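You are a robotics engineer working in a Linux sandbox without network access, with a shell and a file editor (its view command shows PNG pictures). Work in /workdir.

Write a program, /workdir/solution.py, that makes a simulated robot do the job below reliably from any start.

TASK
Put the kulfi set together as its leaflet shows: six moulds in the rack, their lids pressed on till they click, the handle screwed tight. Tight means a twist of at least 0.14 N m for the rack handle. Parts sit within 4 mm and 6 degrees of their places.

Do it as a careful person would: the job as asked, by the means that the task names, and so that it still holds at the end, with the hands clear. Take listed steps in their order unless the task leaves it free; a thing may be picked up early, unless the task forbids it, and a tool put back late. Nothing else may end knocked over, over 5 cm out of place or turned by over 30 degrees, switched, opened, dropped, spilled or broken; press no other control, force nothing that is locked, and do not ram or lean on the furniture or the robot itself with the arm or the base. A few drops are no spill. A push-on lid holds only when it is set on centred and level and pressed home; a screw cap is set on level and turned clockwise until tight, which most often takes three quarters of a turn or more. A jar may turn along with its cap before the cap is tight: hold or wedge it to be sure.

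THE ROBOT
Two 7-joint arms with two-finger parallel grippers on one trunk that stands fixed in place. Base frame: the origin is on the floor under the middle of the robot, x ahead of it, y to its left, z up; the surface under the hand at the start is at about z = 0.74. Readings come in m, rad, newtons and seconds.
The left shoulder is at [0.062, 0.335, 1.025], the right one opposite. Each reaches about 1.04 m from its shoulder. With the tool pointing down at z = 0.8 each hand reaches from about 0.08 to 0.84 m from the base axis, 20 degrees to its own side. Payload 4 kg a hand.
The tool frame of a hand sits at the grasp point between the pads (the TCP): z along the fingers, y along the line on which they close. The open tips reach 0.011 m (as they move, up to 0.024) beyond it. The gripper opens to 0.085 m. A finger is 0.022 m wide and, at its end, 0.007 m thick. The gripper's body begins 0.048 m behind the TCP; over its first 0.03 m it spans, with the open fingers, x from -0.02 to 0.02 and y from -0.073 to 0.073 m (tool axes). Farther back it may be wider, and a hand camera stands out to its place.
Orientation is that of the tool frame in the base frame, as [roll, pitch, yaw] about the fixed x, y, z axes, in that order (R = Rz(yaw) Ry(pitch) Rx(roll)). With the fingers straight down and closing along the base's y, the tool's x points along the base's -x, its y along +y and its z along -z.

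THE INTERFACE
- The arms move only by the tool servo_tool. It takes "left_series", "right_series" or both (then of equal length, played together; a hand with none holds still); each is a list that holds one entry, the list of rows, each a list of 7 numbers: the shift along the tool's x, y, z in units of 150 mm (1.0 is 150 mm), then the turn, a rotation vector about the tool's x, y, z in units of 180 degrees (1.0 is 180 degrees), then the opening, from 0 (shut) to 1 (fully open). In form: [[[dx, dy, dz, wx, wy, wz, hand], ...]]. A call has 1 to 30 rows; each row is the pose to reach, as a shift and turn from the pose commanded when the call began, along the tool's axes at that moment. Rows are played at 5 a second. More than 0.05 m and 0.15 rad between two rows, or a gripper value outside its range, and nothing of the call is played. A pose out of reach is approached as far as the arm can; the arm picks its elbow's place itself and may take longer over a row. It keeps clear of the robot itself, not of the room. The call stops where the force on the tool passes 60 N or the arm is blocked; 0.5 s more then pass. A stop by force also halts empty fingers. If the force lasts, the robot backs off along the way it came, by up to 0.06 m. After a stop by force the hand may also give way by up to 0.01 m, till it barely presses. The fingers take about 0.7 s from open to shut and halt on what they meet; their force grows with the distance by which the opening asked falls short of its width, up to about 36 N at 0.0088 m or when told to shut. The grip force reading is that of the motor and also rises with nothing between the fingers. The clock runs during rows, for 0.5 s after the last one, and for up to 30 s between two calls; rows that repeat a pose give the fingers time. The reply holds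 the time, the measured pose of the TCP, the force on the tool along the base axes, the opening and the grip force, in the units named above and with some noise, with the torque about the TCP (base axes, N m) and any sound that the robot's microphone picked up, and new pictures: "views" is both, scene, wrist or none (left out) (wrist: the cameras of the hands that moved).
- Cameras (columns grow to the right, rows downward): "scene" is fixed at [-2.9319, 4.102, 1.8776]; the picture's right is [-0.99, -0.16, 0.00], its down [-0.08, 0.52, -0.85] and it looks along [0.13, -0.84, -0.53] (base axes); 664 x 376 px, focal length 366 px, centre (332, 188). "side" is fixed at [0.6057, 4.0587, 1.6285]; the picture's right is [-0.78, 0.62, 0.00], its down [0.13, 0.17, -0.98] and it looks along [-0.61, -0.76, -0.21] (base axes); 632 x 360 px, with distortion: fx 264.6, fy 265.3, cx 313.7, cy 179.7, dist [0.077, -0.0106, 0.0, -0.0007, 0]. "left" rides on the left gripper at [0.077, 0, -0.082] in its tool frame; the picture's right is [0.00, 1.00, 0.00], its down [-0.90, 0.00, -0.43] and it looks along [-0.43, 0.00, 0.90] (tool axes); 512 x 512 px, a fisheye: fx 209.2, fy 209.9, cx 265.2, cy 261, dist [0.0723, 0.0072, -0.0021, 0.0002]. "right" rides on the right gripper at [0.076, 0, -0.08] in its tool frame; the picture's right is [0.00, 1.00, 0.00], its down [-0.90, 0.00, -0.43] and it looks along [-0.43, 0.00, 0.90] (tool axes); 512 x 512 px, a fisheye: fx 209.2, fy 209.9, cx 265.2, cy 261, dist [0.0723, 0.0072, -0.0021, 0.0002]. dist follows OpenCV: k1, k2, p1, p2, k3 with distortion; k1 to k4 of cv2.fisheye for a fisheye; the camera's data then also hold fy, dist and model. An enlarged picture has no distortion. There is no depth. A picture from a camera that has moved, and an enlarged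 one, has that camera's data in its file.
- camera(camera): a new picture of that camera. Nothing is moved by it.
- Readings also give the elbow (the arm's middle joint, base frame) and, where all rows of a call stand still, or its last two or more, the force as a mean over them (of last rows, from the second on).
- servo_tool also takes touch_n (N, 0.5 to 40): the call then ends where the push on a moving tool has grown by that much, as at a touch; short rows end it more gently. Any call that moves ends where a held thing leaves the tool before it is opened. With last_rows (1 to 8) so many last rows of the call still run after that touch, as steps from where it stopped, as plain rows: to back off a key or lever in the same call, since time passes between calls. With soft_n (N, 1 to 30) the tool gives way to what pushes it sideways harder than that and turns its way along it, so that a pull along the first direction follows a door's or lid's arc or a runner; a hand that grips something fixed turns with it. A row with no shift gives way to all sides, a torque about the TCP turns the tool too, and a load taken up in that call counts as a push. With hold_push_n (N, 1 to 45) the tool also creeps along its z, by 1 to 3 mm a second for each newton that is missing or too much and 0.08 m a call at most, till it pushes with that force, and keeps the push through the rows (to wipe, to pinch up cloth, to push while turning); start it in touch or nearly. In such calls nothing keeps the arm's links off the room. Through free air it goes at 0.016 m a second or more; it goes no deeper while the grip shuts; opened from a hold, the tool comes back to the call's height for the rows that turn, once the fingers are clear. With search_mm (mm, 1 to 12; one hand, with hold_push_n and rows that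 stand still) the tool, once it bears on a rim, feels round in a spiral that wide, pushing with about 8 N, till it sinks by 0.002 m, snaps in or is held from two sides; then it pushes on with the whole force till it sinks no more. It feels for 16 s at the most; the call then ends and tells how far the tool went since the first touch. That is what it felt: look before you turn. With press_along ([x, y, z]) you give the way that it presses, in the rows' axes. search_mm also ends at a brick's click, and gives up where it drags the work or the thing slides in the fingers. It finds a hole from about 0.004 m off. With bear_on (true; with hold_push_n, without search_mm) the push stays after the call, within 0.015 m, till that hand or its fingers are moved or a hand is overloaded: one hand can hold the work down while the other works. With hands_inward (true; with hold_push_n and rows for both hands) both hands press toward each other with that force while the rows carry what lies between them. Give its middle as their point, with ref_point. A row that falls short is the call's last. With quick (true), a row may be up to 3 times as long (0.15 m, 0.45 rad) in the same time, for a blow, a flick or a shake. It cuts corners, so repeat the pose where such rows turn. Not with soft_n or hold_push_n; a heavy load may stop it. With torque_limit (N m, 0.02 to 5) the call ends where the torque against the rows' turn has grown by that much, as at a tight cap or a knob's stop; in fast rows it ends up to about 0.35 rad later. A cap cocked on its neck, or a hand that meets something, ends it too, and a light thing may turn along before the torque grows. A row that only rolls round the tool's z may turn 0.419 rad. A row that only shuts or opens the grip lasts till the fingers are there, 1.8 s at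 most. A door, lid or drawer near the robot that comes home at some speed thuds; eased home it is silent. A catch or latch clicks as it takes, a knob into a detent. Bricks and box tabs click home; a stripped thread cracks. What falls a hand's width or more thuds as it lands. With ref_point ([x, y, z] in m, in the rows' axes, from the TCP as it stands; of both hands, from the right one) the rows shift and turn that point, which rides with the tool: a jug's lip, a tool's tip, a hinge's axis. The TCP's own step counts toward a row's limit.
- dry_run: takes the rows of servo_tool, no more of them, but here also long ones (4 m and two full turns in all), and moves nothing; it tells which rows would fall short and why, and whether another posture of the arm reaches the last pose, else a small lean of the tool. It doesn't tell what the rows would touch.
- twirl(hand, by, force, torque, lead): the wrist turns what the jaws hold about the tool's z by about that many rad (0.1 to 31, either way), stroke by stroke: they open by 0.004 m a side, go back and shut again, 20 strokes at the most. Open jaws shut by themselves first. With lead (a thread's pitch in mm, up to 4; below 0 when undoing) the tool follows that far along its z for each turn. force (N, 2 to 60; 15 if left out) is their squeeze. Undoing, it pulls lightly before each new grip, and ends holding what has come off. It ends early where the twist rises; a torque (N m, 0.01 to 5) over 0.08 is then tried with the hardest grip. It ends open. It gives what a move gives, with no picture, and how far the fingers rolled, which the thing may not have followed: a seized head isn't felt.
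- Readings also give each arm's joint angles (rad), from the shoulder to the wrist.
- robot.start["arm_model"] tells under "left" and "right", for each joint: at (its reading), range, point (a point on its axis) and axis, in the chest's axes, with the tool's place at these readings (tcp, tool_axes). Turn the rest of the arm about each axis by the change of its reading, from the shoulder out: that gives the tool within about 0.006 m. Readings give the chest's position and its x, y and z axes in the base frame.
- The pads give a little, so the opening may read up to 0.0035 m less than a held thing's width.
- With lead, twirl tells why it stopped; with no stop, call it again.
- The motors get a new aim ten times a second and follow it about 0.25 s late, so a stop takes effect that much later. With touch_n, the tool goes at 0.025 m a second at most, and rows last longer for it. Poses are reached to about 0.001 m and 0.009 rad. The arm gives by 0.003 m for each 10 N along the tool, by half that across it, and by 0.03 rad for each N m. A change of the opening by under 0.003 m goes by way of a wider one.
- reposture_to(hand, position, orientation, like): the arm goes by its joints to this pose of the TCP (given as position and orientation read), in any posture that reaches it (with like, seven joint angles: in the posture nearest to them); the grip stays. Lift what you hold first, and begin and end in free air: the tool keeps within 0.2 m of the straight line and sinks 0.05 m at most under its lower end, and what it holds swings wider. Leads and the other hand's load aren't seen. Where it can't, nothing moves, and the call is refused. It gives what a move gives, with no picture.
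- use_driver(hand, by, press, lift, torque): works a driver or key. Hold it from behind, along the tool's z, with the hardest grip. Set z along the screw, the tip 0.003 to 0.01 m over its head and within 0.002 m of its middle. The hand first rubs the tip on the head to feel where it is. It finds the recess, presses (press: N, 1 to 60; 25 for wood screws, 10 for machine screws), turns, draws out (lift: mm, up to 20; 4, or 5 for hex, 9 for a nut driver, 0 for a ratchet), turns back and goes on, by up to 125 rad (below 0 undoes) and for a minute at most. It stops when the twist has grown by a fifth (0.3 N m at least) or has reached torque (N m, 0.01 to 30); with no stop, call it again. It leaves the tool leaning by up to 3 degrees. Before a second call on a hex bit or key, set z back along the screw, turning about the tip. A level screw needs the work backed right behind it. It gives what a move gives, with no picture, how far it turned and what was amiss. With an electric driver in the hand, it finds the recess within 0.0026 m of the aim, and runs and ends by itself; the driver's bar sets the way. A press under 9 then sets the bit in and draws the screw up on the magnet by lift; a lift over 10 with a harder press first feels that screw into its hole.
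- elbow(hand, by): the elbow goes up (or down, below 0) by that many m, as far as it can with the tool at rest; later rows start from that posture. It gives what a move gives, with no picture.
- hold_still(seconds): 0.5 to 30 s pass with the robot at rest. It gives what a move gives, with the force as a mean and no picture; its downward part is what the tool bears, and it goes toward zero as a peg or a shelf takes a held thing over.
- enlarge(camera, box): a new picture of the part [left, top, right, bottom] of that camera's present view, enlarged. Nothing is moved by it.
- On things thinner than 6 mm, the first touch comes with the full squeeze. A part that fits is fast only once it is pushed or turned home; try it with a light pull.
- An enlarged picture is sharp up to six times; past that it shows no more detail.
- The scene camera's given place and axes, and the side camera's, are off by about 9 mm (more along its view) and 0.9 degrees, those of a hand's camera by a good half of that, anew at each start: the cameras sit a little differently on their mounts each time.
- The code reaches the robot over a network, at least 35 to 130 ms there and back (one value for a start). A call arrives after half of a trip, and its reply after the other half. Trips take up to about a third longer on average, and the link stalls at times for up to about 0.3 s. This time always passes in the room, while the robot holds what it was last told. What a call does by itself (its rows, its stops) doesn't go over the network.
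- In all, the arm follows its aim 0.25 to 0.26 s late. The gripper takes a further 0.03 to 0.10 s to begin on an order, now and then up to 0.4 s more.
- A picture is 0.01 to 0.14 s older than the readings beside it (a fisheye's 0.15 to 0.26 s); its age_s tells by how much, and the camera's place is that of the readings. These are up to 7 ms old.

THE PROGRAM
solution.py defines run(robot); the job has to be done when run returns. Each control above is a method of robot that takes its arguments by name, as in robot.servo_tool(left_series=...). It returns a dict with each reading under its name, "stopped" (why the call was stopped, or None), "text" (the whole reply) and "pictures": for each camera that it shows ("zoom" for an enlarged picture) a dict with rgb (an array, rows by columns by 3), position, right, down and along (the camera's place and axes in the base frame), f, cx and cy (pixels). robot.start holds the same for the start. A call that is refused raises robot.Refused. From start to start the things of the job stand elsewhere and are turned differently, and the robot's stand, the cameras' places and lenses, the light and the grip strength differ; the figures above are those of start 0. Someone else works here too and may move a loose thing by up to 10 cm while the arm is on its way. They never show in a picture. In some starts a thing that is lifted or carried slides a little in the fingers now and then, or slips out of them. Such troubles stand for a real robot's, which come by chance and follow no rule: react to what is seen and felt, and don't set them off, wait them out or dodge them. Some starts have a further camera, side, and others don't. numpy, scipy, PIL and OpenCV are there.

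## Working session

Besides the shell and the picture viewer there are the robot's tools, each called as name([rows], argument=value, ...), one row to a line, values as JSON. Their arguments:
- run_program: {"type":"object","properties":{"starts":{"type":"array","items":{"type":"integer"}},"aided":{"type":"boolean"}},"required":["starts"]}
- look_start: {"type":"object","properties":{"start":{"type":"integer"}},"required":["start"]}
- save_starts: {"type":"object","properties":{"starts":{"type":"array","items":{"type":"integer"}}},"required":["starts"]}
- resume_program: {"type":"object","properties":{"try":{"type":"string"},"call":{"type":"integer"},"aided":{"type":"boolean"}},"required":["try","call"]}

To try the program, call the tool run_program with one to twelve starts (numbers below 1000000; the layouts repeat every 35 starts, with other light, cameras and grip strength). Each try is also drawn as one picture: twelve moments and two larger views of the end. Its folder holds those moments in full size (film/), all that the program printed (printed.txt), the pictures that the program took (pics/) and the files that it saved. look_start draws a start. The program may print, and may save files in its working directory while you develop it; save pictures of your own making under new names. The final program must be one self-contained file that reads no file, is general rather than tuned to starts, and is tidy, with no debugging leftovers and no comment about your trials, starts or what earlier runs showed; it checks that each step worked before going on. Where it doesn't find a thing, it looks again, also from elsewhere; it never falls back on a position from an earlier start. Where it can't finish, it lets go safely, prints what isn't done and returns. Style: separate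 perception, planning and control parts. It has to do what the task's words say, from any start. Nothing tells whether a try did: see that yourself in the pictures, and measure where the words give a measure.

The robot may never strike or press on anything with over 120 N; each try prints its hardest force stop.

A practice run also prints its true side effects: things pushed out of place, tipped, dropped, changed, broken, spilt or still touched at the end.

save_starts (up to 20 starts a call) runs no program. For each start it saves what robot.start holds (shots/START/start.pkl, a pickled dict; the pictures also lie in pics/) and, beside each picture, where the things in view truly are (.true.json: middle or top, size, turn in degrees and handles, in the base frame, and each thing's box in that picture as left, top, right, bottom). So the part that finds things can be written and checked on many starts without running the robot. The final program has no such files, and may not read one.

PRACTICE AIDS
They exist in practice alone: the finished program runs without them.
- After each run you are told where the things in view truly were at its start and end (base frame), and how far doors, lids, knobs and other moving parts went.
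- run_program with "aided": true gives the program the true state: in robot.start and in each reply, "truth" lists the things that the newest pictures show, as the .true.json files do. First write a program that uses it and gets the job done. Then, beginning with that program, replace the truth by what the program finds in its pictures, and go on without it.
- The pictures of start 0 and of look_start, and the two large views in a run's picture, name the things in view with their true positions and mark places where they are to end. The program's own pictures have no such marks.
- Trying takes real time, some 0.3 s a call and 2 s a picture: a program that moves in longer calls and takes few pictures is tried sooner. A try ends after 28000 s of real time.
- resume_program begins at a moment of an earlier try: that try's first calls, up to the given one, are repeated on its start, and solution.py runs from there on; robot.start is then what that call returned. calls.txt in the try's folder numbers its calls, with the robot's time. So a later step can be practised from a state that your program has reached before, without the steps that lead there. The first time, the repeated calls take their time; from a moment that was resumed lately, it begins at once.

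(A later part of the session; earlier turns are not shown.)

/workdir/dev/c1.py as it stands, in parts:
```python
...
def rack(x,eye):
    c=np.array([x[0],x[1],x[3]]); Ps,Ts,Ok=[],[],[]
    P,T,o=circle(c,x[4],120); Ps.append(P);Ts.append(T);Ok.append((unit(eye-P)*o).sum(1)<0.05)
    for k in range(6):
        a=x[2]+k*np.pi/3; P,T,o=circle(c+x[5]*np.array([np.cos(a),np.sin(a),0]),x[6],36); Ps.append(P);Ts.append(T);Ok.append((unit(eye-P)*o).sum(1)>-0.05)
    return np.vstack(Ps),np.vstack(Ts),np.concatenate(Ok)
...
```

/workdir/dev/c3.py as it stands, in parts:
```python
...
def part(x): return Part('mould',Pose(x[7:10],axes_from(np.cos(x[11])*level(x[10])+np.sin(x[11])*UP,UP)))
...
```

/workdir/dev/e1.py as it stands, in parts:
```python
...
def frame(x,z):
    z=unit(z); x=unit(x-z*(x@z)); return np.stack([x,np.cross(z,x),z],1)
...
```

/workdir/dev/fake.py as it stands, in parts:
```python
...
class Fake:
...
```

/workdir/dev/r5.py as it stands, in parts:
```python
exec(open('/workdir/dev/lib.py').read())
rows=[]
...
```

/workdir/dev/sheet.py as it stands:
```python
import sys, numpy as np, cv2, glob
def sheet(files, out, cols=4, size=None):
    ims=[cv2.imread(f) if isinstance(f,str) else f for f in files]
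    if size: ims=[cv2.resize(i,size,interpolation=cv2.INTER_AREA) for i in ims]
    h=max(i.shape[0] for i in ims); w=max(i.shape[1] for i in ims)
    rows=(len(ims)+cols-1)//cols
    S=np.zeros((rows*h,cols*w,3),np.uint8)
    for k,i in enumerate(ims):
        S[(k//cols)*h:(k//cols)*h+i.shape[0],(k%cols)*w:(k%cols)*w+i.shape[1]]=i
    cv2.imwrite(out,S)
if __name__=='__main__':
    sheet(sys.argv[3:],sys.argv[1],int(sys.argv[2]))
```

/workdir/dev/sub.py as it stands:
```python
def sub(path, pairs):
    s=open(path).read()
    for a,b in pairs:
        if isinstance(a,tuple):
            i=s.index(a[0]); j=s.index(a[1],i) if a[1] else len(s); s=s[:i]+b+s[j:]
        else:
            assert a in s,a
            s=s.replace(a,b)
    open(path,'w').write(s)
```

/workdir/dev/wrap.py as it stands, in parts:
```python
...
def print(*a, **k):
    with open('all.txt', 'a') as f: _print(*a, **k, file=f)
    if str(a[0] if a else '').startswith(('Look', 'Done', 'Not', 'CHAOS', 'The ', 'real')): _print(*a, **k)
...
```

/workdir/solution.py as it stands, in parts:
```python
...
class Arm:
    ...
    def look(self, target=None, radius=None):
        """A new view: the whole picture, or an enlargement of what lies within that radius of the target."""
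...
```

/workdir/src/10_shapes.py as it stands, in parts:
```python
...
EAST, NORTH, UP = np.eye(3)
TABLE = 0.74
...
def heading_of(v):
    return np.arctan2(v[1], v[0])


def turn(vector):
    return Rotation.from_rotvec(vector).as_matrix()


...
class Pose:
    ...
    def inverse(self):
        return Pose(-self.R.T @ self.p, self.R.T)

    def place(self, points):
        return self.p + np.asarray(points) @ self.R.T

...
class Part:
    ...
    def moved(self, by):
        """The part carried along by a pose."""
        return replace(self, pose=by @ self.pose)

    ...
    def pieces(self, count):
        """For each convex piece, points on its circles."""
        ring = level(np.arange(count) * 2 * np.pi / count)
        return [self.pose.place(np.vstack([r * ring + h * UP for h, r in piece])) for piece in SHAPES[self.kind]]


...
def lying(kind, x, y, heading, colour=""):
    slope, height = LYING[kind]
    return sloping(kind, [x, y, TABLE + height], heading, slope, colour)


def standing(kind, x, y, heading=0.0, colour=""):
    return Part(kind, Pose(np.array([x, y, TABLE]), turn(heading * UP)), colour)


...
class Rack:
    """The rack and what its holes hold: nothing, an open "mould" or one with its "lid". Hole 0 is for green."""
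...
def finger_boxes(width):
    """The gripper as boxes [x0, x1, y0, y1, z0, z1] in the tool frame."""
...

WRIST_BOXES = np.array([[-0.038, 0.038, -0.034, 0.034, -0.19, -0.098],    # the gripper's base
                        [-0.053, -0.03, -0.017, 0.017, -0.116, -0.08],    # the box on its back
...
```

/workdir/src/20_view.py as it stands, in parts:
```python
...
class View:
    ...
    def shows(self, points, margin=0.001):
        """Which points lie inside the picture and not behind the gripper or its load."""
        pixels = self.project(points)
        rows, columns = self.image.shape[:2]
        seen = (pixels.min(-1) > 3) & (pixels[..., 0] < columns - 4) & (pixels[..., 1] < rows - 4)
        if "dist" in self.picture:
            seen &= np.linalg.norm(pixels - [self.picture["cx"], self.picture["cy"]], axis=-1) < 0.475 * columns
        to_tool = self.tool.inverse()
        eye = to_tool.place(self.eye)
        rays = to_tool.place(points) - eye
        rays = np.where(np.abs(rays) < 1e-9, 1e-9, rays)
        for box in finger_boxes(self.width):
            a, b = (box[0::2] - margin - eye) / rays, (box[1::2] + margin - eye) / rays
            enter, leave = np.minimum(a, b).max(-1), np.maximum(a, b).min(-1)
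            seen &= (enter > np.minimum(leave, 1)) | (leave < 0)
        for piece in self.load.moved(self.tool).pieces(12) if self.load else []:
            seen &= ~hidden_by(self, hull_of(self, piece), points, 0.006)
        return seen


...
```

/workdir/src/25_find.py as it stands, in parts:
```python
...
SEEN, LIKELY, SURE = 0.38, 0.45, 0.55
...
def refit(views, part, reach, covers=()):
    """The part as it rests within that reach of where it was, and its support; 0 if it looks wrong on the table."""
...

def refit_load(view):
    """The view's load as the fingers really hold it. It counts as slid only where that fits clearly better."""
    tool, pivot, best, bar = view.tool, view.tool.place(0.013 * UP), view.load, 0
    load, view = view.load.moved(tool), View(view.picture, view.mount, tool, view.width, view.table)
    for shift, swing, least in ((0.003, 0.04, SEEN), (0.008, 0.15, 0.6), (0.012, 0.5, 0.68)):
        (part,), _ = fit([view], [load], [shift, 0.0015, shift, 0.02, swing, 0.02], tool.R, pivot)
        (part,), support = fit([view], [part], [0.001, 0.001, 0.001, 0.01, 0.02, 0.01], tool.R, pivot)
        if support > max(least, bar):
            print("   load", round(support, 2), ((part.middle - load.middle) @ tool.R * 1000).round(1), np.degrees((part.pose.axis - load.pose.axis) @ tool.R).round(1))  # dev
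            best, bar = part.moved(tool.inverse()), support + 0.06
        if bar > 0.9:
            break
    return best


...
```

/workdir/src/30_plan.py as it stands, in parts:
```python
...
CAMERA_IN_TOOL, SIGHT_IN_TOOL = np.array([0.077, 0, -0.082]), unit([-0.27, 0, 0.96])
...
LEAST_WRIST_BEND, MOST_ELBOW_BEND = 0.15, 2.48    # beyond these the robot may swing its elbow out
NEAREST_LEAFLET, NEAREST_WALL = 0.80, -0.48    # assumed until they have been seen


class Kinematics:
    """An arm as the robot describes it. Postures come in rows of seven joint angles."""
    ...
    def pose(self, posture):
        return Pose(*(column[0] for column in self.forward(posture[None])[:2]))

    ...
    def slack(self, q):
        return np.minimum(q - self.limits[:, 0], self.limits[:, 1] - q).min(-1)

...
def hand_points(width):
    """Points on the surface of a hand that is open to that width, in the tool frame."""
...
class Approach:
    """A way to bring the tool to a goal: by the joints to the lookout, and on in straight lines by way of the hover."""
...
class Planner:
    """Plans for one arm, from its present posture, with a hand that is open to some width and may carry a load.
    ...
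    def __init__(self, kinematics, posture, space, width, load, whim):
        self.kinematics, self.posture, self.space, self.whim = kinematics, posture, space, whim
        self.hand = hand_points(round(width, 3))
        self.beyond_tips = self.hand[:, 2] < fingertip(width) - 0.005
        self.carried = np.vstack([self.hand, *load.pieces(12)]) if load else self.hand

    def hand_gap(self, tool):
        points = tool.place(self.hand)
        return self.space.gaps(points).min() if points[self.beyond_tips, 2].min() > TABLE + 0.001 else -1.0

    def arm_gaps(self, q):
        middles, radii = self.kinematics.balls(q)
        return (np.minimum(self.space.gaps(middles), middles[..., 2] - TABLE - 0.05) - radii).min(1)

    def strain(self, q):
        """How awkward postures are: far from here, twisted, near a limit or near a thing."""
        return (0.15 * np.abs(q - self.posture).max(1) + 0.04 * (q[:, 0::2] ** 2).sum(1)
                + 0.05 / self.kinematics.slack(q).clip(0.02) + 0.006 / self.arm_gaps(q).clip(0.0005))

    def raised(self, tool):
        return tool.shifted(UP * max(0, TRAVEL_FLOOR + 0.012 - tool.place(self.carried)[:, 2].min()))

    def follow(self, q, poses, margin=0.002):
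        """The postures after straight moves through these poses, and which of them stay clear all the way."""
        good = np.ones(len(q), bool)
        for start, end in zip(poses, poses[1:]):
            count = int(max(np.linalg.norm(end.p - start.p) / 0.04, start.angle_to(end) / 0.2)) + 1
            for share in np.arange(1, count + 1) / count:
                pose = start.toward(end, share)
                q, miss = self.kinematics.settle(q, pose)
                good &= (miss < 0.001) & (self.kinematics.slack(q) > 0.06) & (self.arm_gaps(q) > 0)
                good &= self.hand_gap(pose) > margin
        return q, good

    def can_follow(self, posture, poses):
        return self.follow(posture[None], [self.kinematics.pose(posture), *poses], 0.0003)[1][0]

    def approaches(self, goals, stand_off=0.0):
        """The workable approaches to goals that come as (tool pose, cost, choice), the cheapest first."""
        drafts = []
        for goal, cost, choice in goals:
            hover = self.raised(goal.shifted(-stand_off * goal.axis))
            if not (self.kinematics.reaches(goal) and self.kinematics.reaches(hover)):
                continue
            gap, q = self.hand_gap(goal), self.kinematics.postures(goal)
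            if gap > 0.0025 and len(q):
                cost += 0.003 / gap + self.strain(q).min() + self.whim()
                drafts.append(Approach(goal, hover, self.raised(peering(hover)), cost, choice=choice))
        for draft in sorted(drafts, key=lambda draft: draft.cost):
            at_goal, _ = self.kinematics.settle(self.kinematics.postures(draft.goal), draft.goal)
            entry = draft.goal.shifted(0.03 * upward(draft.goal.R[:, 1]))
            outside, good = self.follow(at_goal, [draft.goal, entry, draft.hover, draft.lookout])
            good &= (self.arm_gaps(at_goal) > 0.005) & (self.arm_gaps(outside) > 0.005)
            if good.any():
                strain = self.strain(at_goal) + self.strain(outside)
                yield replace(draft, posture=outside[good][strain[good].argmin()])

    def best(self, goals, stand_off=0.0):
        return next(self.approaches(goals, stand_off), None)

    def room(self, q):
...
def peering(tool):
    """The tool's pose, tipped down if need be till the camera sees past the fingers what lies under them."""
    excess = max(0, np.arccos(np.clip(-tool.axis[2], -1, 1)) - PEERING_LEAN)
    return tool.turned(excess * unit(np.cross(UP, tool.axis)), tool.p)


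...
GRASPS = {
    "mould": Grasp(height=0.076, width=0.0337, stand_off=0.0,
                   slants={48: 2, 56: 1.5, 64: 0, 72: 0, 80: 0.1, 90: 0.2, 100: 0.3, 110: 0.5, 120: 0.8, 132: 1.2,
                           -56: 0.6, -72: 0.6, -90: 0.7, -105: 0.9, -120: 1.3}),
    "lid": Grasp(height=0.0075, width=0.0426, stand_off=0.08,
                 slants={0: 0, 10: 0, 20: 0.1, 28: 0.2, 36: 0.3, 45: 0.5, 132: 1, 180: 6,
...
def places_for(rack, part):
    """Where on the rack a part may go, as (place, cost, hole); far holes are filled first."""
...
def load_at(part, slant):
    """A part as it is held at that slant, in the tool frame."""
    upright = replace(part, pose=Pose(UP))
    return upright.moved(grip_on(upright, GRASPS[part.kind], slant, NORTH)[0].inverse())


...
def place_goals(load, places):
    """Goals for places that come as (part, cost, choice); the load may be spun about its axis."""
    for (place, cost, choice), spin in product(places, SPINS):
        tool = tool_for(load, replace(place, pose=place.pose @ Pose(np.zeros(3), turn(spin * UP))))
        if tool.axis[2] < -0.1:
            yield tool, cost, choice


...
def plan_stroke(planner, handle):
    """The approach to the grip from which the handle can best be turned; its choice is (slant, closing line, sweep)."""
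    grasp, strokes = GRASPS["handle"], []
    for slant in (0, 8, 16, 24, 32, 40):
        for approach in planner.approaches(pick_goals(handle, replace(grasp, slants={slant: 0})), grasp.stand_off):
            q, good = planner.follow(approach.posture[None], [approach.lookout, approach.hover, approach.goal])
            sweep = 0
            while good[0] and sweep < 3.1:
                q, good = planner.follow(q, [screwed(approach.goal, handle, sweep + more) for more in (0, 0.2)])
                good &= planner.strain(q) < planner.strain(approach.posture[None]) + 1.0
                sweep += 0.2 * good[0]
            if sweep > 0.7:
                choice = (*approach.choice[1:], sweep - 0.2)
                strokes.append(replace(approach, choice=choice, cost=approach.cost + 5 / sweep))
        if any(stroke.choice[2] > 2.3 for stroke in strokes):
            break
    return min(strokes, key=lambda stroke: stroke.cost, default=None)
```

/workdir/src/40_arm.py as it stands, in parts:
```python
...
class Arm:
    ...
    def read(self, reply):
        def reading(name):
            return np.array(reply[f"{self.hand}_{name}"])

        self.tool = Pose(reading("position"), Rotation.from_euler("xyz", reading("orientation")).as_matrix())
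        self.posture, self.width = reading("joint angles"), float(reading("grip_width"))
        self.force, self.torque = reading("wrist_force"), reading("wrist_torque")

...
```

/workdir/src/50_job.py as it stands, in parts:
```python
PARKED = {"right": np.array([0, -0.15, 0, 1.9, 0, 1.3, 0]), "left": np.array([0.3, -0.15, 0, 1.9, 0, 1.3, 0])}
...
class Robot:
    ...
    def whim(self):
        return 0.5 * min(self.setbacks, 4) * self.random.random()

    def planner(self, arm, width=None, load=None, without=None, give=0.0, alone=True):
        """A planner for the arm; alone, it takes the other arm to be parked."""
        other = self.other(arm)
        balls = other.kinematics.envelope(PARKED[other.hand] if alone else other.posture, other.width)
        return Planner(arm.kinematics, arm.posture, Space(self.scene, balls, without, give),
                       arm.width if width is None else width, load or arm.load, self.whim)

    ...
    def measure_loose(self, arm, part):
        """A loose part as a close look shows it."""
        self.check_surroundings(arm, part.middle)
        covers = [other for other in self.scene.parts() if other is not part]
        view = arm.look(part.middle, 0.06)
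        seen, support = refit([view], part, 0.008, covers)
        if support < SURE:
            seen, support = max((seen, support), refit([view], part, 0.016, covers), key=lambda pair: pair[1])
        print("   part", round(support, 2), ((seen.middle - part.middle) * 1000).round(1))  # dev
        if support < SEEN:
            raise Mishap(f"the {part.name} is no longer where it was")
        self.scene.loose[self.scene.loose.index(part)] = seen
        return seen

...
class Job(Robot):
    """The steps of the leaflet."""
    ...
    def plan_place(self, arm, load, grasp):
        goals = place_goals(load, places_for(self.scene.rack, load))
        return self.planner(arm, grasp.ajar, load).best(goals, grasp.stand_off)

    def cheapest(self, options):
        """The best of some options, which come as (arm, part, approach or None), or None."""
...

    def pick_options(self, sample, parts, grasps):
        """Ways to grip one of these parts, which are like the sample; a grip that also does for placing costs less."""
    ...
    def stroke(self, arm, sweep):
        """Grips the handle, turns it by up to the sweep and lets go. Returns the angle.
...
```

```bash
cd /workdir && cat > dev/ed.py <<'E'
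from sub import sub
sub('src/10_shapes.py',[
('''WRIST_BOXES = np.array(''','''def past_fingers(eye, points, width, margin):
    """Which points can be seen from the eye past the gripper, with a margin; all in the tool frame."""
    rays = points - eye
    rays = np.where(np.abs(rays) < 1e-9, 1e-9, rays)
    seen = np.ones(rays.shape[:-1], bool)
    for box in finger_boxes(width):
        a, b = (box[0::2] - margin - eye) / rays, (box[1::2] + margin - eye) / rays
        enter, leave = np.minimum(a, b).max(-1), np.maximum(a, b).min(-1)
        seen &= (enter > np.minimum(leave, 1)) | (leave < 0)
    return seen


WRIST_BOXES = np.array('''),
])
sub('src/20_view.py',[
('''        eye = to_tool.place(self.eye)
        rays = to_tool.place(points) - eye
        rays = np.where(np.abs(rays) < 1e-9, 1e-9, rays)
        for box in finger_boxes(self.width):
            a, b = (box[0::2] - margin - eye) / rays, (box[1::2] + margin - eye) / rays
            enter, leave = np.minimum(a, b).max(-1), np.maximum(a, b).min(-1)
            seen &= (enter > np.minimum(leave, 1)) | (leave < 0)
''','''        seen &= past_fingers(to_tool.place(self.eye), to_tool.place(points), self.width, margin)
'''),
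])
sub('src/25_find.py',[
('''def refit_load(view):''','''def seek_nearby(view, part, covers):
    """The part as a close view shows it near where it was, and its support.

    A highlight or a shadow can pass for an edge, so after a middling fit it is sought from all sides.
    """
    first = refit([view], part, 0.008, covers)
    if first[1] > SURE + 0.05:
        return first
    axes = turn(heading_of(part.pose.axis) * UP)
    fits = [refit([view], part.moved(Pose(axes @ [along, aside, 0])), 0.006, covers)
            for along, aside in product((-0.009, 0.009), (-0.014, -0.005, 0.005, 0.014))]
    return max([first, *(entry for entry in fits if entry[1] > LIKELY)], key=lambda entry: entry[1])


def refit_load(view):'''),
])
sub('src/30_plan.py',[
('''    def follow(self, q, poses, margin=0.002):
        """The postures after straight moves through these poses, and which of them stay clear all the way."""
        good = np.ones(len(q), bool)
''','''    def blindness(self, tool, watched):
        """A cost for a pose from which the gripper hides most of the watched points."""
        seen = past_fingers(CAMERA_IN_TOOL, tool.inverse().place(watched), self.width, 0.001)
        return 10 * max(0, 0.35 - seen.mean())

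    def follow(self, q, poses, margins=PLANNING_MARGINS):
        """The postures after straight moves through these poses, and which of them stay clear all the way."""
        (for_joints, for_arm, for_hand), good = margins, np.ones(len(q), bool)
'''),
('''(self.kinematics.slack(q) > 0.06) & (self.arm_gaps(q) > 0)
                good &= self.hand_gap(pose) > margin
''','''(self.kinematics.slack(q) > for_joints) & (self.arm_gaps(q) > for_arm)
                good &= self.hand_gap(pose) > for_hand
'''),
('''*poses], 0.0003)[1][0]''','''*poses], LEAST_MARGINS)[1][0]'''),
('''    def approaches(self, goals, stand_off=0.0):
        """The workable approaches to goals that come as (tool pose, cost, choice), the cheapest first."""
''','''    def approaches(self, goals, stand_off=0.0, watched=None):
        """The workable approaches to goals that come as (tool pose, cost, choice), the cheapest first.

        The watched points are those that the camera should see from the lookout.
        """
'''),
('''                cost += 0.003 / gap + self.strain(q).min() + self.whim()
                drafts.append(Approach(goal, hover, self.raised(peering(hover)), cost, choice=choice))
''','''                lookout = self.raised(peering(hover))
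                cost += 0.003 / gap + self.strain(q).min() + self.whim()
                cost += 0 if watched is None else self.blindness(lookout, watched)
                drafts.append(Approach(goal, hover, lookout, cost, choice=choice))
'''),
('''    def best(self, goals, stand_off=0.0):
        return next(self.approaches(goals, stand_off), None)
''','''    def best(self, goals, stand_off=0.0, watched=None):
        return next(self.approaches(goals, stand_off, watched), None)
'''),
('''        self.hand = hand_points(round(width, 3))
''','''        self.width, self.hand = width, hand_points(round(width, 3))
'''),
('''NEAREST_LEAFLET, NEAREST_WALL = 0.80, -0.48    # assumed until they have been seen
''','''NEAREST_LEAFLET, NEAREST_WALL = 0.80, -0.48    # assumed until they have been seen
# The room left to the joints' limits, the arm and the hand; a plan leaves more, since close looks will correct it.
PLANNING_MARGINS, LEAST_MARGINS = (0.07, 0.005, 0.002), (0.04, -0.003, 0.0003)
'''),
('''    return min(strokes, key=lambda stroke: stroke.cost, default=None)
''','''    return min(strokes, key=lambda stroke: stroke.cost, default=None)


'''),
])
sub('src/50_job.py',[
('''        view = arm.look(part.middle, 0.06)
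        seen, support = refit([view], part, 0.008, covers)
        if support < SURE:
            seen, support = max((seen, support), refit([view], part, 0.016, covers), key=lambda pair: pair[1])
''','''        seen, support = seek_nearby(arm.look(part.middle, 0.06), part, covers)
'''),
('''        goals = place_goals(load, places_for(self.scene.rack, load))
        return self.planner(arm, grasp.ajar, load).best(goals, grasp.stand_off)
''','''        goals, rim = place_goals(load, places_for(self.scene.rack, load)), self.scene.rack.plate.pieces(24)[0]
        return self.planner(arm, grasp.ajar, load).best(goals, grasp.stand_off, watched=rim)
'''),
])
E
python dev/ed.py && ./mkfinal.sh && awk 'length>120' solution.py; grep -n "\.follow(" solution.py; ls dev/*.pkl; sed -n 1,60p dev/cases.py
```

```text
2124 solution.py
1152:        return self.follow(posture[None], [self.kinematics.pose(posture), *poses], LEAST_MARGINS)[1][0]
1173:            outside, good = self.follow(at_goal, [draft.goal, entry, draft.hover, draft.lookout])
1451:            q, good = planner.follow(approach.posture[None], [approach.lookout, approach.hover, approach.goal])
1454:                q, good = planner.follow(q, [screwed(approach.goal, handle, sweep + more) for more in (0, 0.2)])
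dev/case_020_start38.pkl
dev/case_020_start43.pkl
dev/case_020_start46.pkl
dev/case_020_start48.pkl
dev/case_021_start70.pkl
dev/case_021_start75.pkl
dev/case_021_start76.pkl
dev/case_021_start79.pkl
dev/case_021_start82.pkl
dev/case_021_start84.pkl
dev/case_021_start86.pkl
dev/case_021_start87.pkl
dev/case_022_start121.pkl
dev/stuck.pkl
"""stores the drop cases in a small form"""
from lib import *
TRUE={'020_start38':None,'020_start43':None,'020_start46':None,'020_start48':None,'021_start75':[0.659,-0.166,0.806],'021_start76':[0.522,-0.215,0.816],'021_start79':[0.548,-0.235,0.786],
'021_start82':[0.616,-0.305,0.786],'021_start84':[0.675,-0.101,0.837],'021_start86':[0.469,-0.181,0.779],'021_start87':[0.587,-0.185,0.837],'021_start70':None,'022_start121':None}
def pk(v): return (v.picture,v.mount,v.tool.p,v.tool.R,v.width,v.table)
def un(t): return View(t[0],t[1],Pose(t[2],t[3]),t[4],t[5])
def case(d):
    C,V,r,name,true=pickle.load(open(f'/workdir/dev/case_{d}.pkl','rb'))
    return [un(c) for c in C],[un(v) for v in V],Rack(Part('rack',Pose(r[0],r[1])),r[2],r[3]),name,true
if __name__=='__main__':
  for d in TRUE:
    L=load_log(d); S=spies(L,'find_on_rack','',slice(-7,None))
    (close,views,rack,name),r=S[-1]
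    C=list({a[0].index:a[0] for a,r in S if a[2].holes==rack.holes}.values())
    print(d,name,rack.holes,[(c.eye-rack.plate.pose.p).round(2).tolist() for c in C])
    pickle.dump(([pk(c) for c in C],[pk(v) for v in steepest(views,rack.plate.along(0.08),4)],(rack.plate.pose.p,rack.plate.pose.R,rack.holes,rack.turned),name,TRUE[d]),open(f'dev/case_{d}.pkl','wb'))
    del L,S,views,C
```

```bash
cd /workdir && cat > dev/r6.py <<'E'
exec(open('/workdir/dev/lib.py').read())
from fake import Fake
rng=np.random.default_rng(0)
job=Job(Fake(0))
for a in job.arms: a.posture=PARKED[a.hand]
OLD=(0.06,0.0,0.002); NEW=PLANNING_MARGINS
def setm(m): Planner.follow.__defaults__=(m,)
for trial in range(14):
    rx=rng.uniform(0.53,0.74); 
    rack=Rack(standing('rack',rx,rng.uniform(-0.18,-0.1),rng.uniform(0,1)),('mould',)*6)
    sc=job.scene; sc.wall=-0.492; sc.leaflet=Pose(np.array([max(0.83,rx+0.13),-0.13,TABLE])); sc.rack=rack
    x,y=[(rng.uniform(0.25,0.88),-0.46),(rng.uniform(0.25,0.88),-0.445),(rng.uniform(0.25,0.32),rng.uniform(-.4,.2))][trial%3]
    sc.loose=[standing('lid',x,y,colour='green')]
    row=[]
    for m in (OLD,NEW):
        setm(m); o=job.cheapest(job.pick_options(sc.loose[0],sc.loose,[GRASPS['lid']])); row.append(o and (o[0].hand,round(o[2].cost,2)))
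    sc.loose=[]; sc.rack=replace(rack,holes=('',)*6)
    for arm in job.arms:
        p=job.plan_place(arm,load_at(lying('mould',0,0,0),64),GRASPS['mould'])
        row.append(p and (arm.hand,p.choice,round(p.cost,2),round(job.planner(arm,0.0337).blindness(p.lookout,rack.plate.pieces(24)[0]),2)))
    print(round(rx,2),round(x,2),round(y,2),str(row).replace('np.float64',''))
E
cd dev && timeout 560 python r6.py
```

```text
0.66 0.26 -0.46 [('left', (2.68)), ('left', (2.68)), ('right', 0, (0.56), 0), ('left', 0, (0.33), 0)]
0.68 0.25 -0.45 [('right', (2.75)), ('right', (2.75)), ('right', 0, (0.65), 0), ('left', 5, (0.35), 0)]
0.68 0.28 -0.38 [('right', (1.88)), ('right', (1.88)), ('right', 0, (0.6), 0), ('left', 5, (0.33), 0)]
0.56 0.64 -0.46 [('right', (2.21)), ('right', (2.21)), ('right', 0, (0.69), 0), ('left', 5, (0.38), 0)]
0.67 0.34 -0.45 [('right', (2.35)), ('right', (2.35)), ('right', 0, (0.56), 0), ('left', 0, (0.46), 0)]
0.6 0.29 -0.21 [('left', (1.27)), ('left', (1.27)), ('right', 5, (0.61), 0), ('left', 5, (0.34), 0)]
0.65 0.81 -0.46 [('right', (2.4)), ('right', (2.4)), ('right', 0, (0.51), 0), ('left', 0, (0.4), 0)]
0.7 0.29 -0.45 [('right', (2.39)), ('right', (2.39)), ('right', 0, (0.53), 0), ('left', 0, (0.38), 0)]
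0.62 0.26 -0.35 [('left', (1.6)), ('left', (1.6)), ('right', 0, (0.48), 0), ('left', 0, (0.35), 0)]
0.65 0.38 -0.46 [('right', (2.4)), ('right', (2.4)), ('right', 0, (0.58), 0), ('left', 0, (0.44), 0)]
0.66 0.56 -0.45 [('right', (2.01)), ('right', (2.01)), ('right', 0, (0.51), 0), ('left', 0, (0.38), 0)]
0.74 0.29 0.07 [('right', (1.45)), ('right', (1.45)), ('right', 0, (0.51), 0), ('left', 0, (0.37), 0)]
0.62 0.84 -0.46 [('right', (2.63)), ('right', (2.63)), ('right', 0, (0.6), 0), ('left', 5, (0.36), 0)]
0.73 0.85 -0.45 [('right', (2.25)), ('right', (2.25)), ('right', 0, (0.59), 0), ('left', 5, (0.51), 0)]
```

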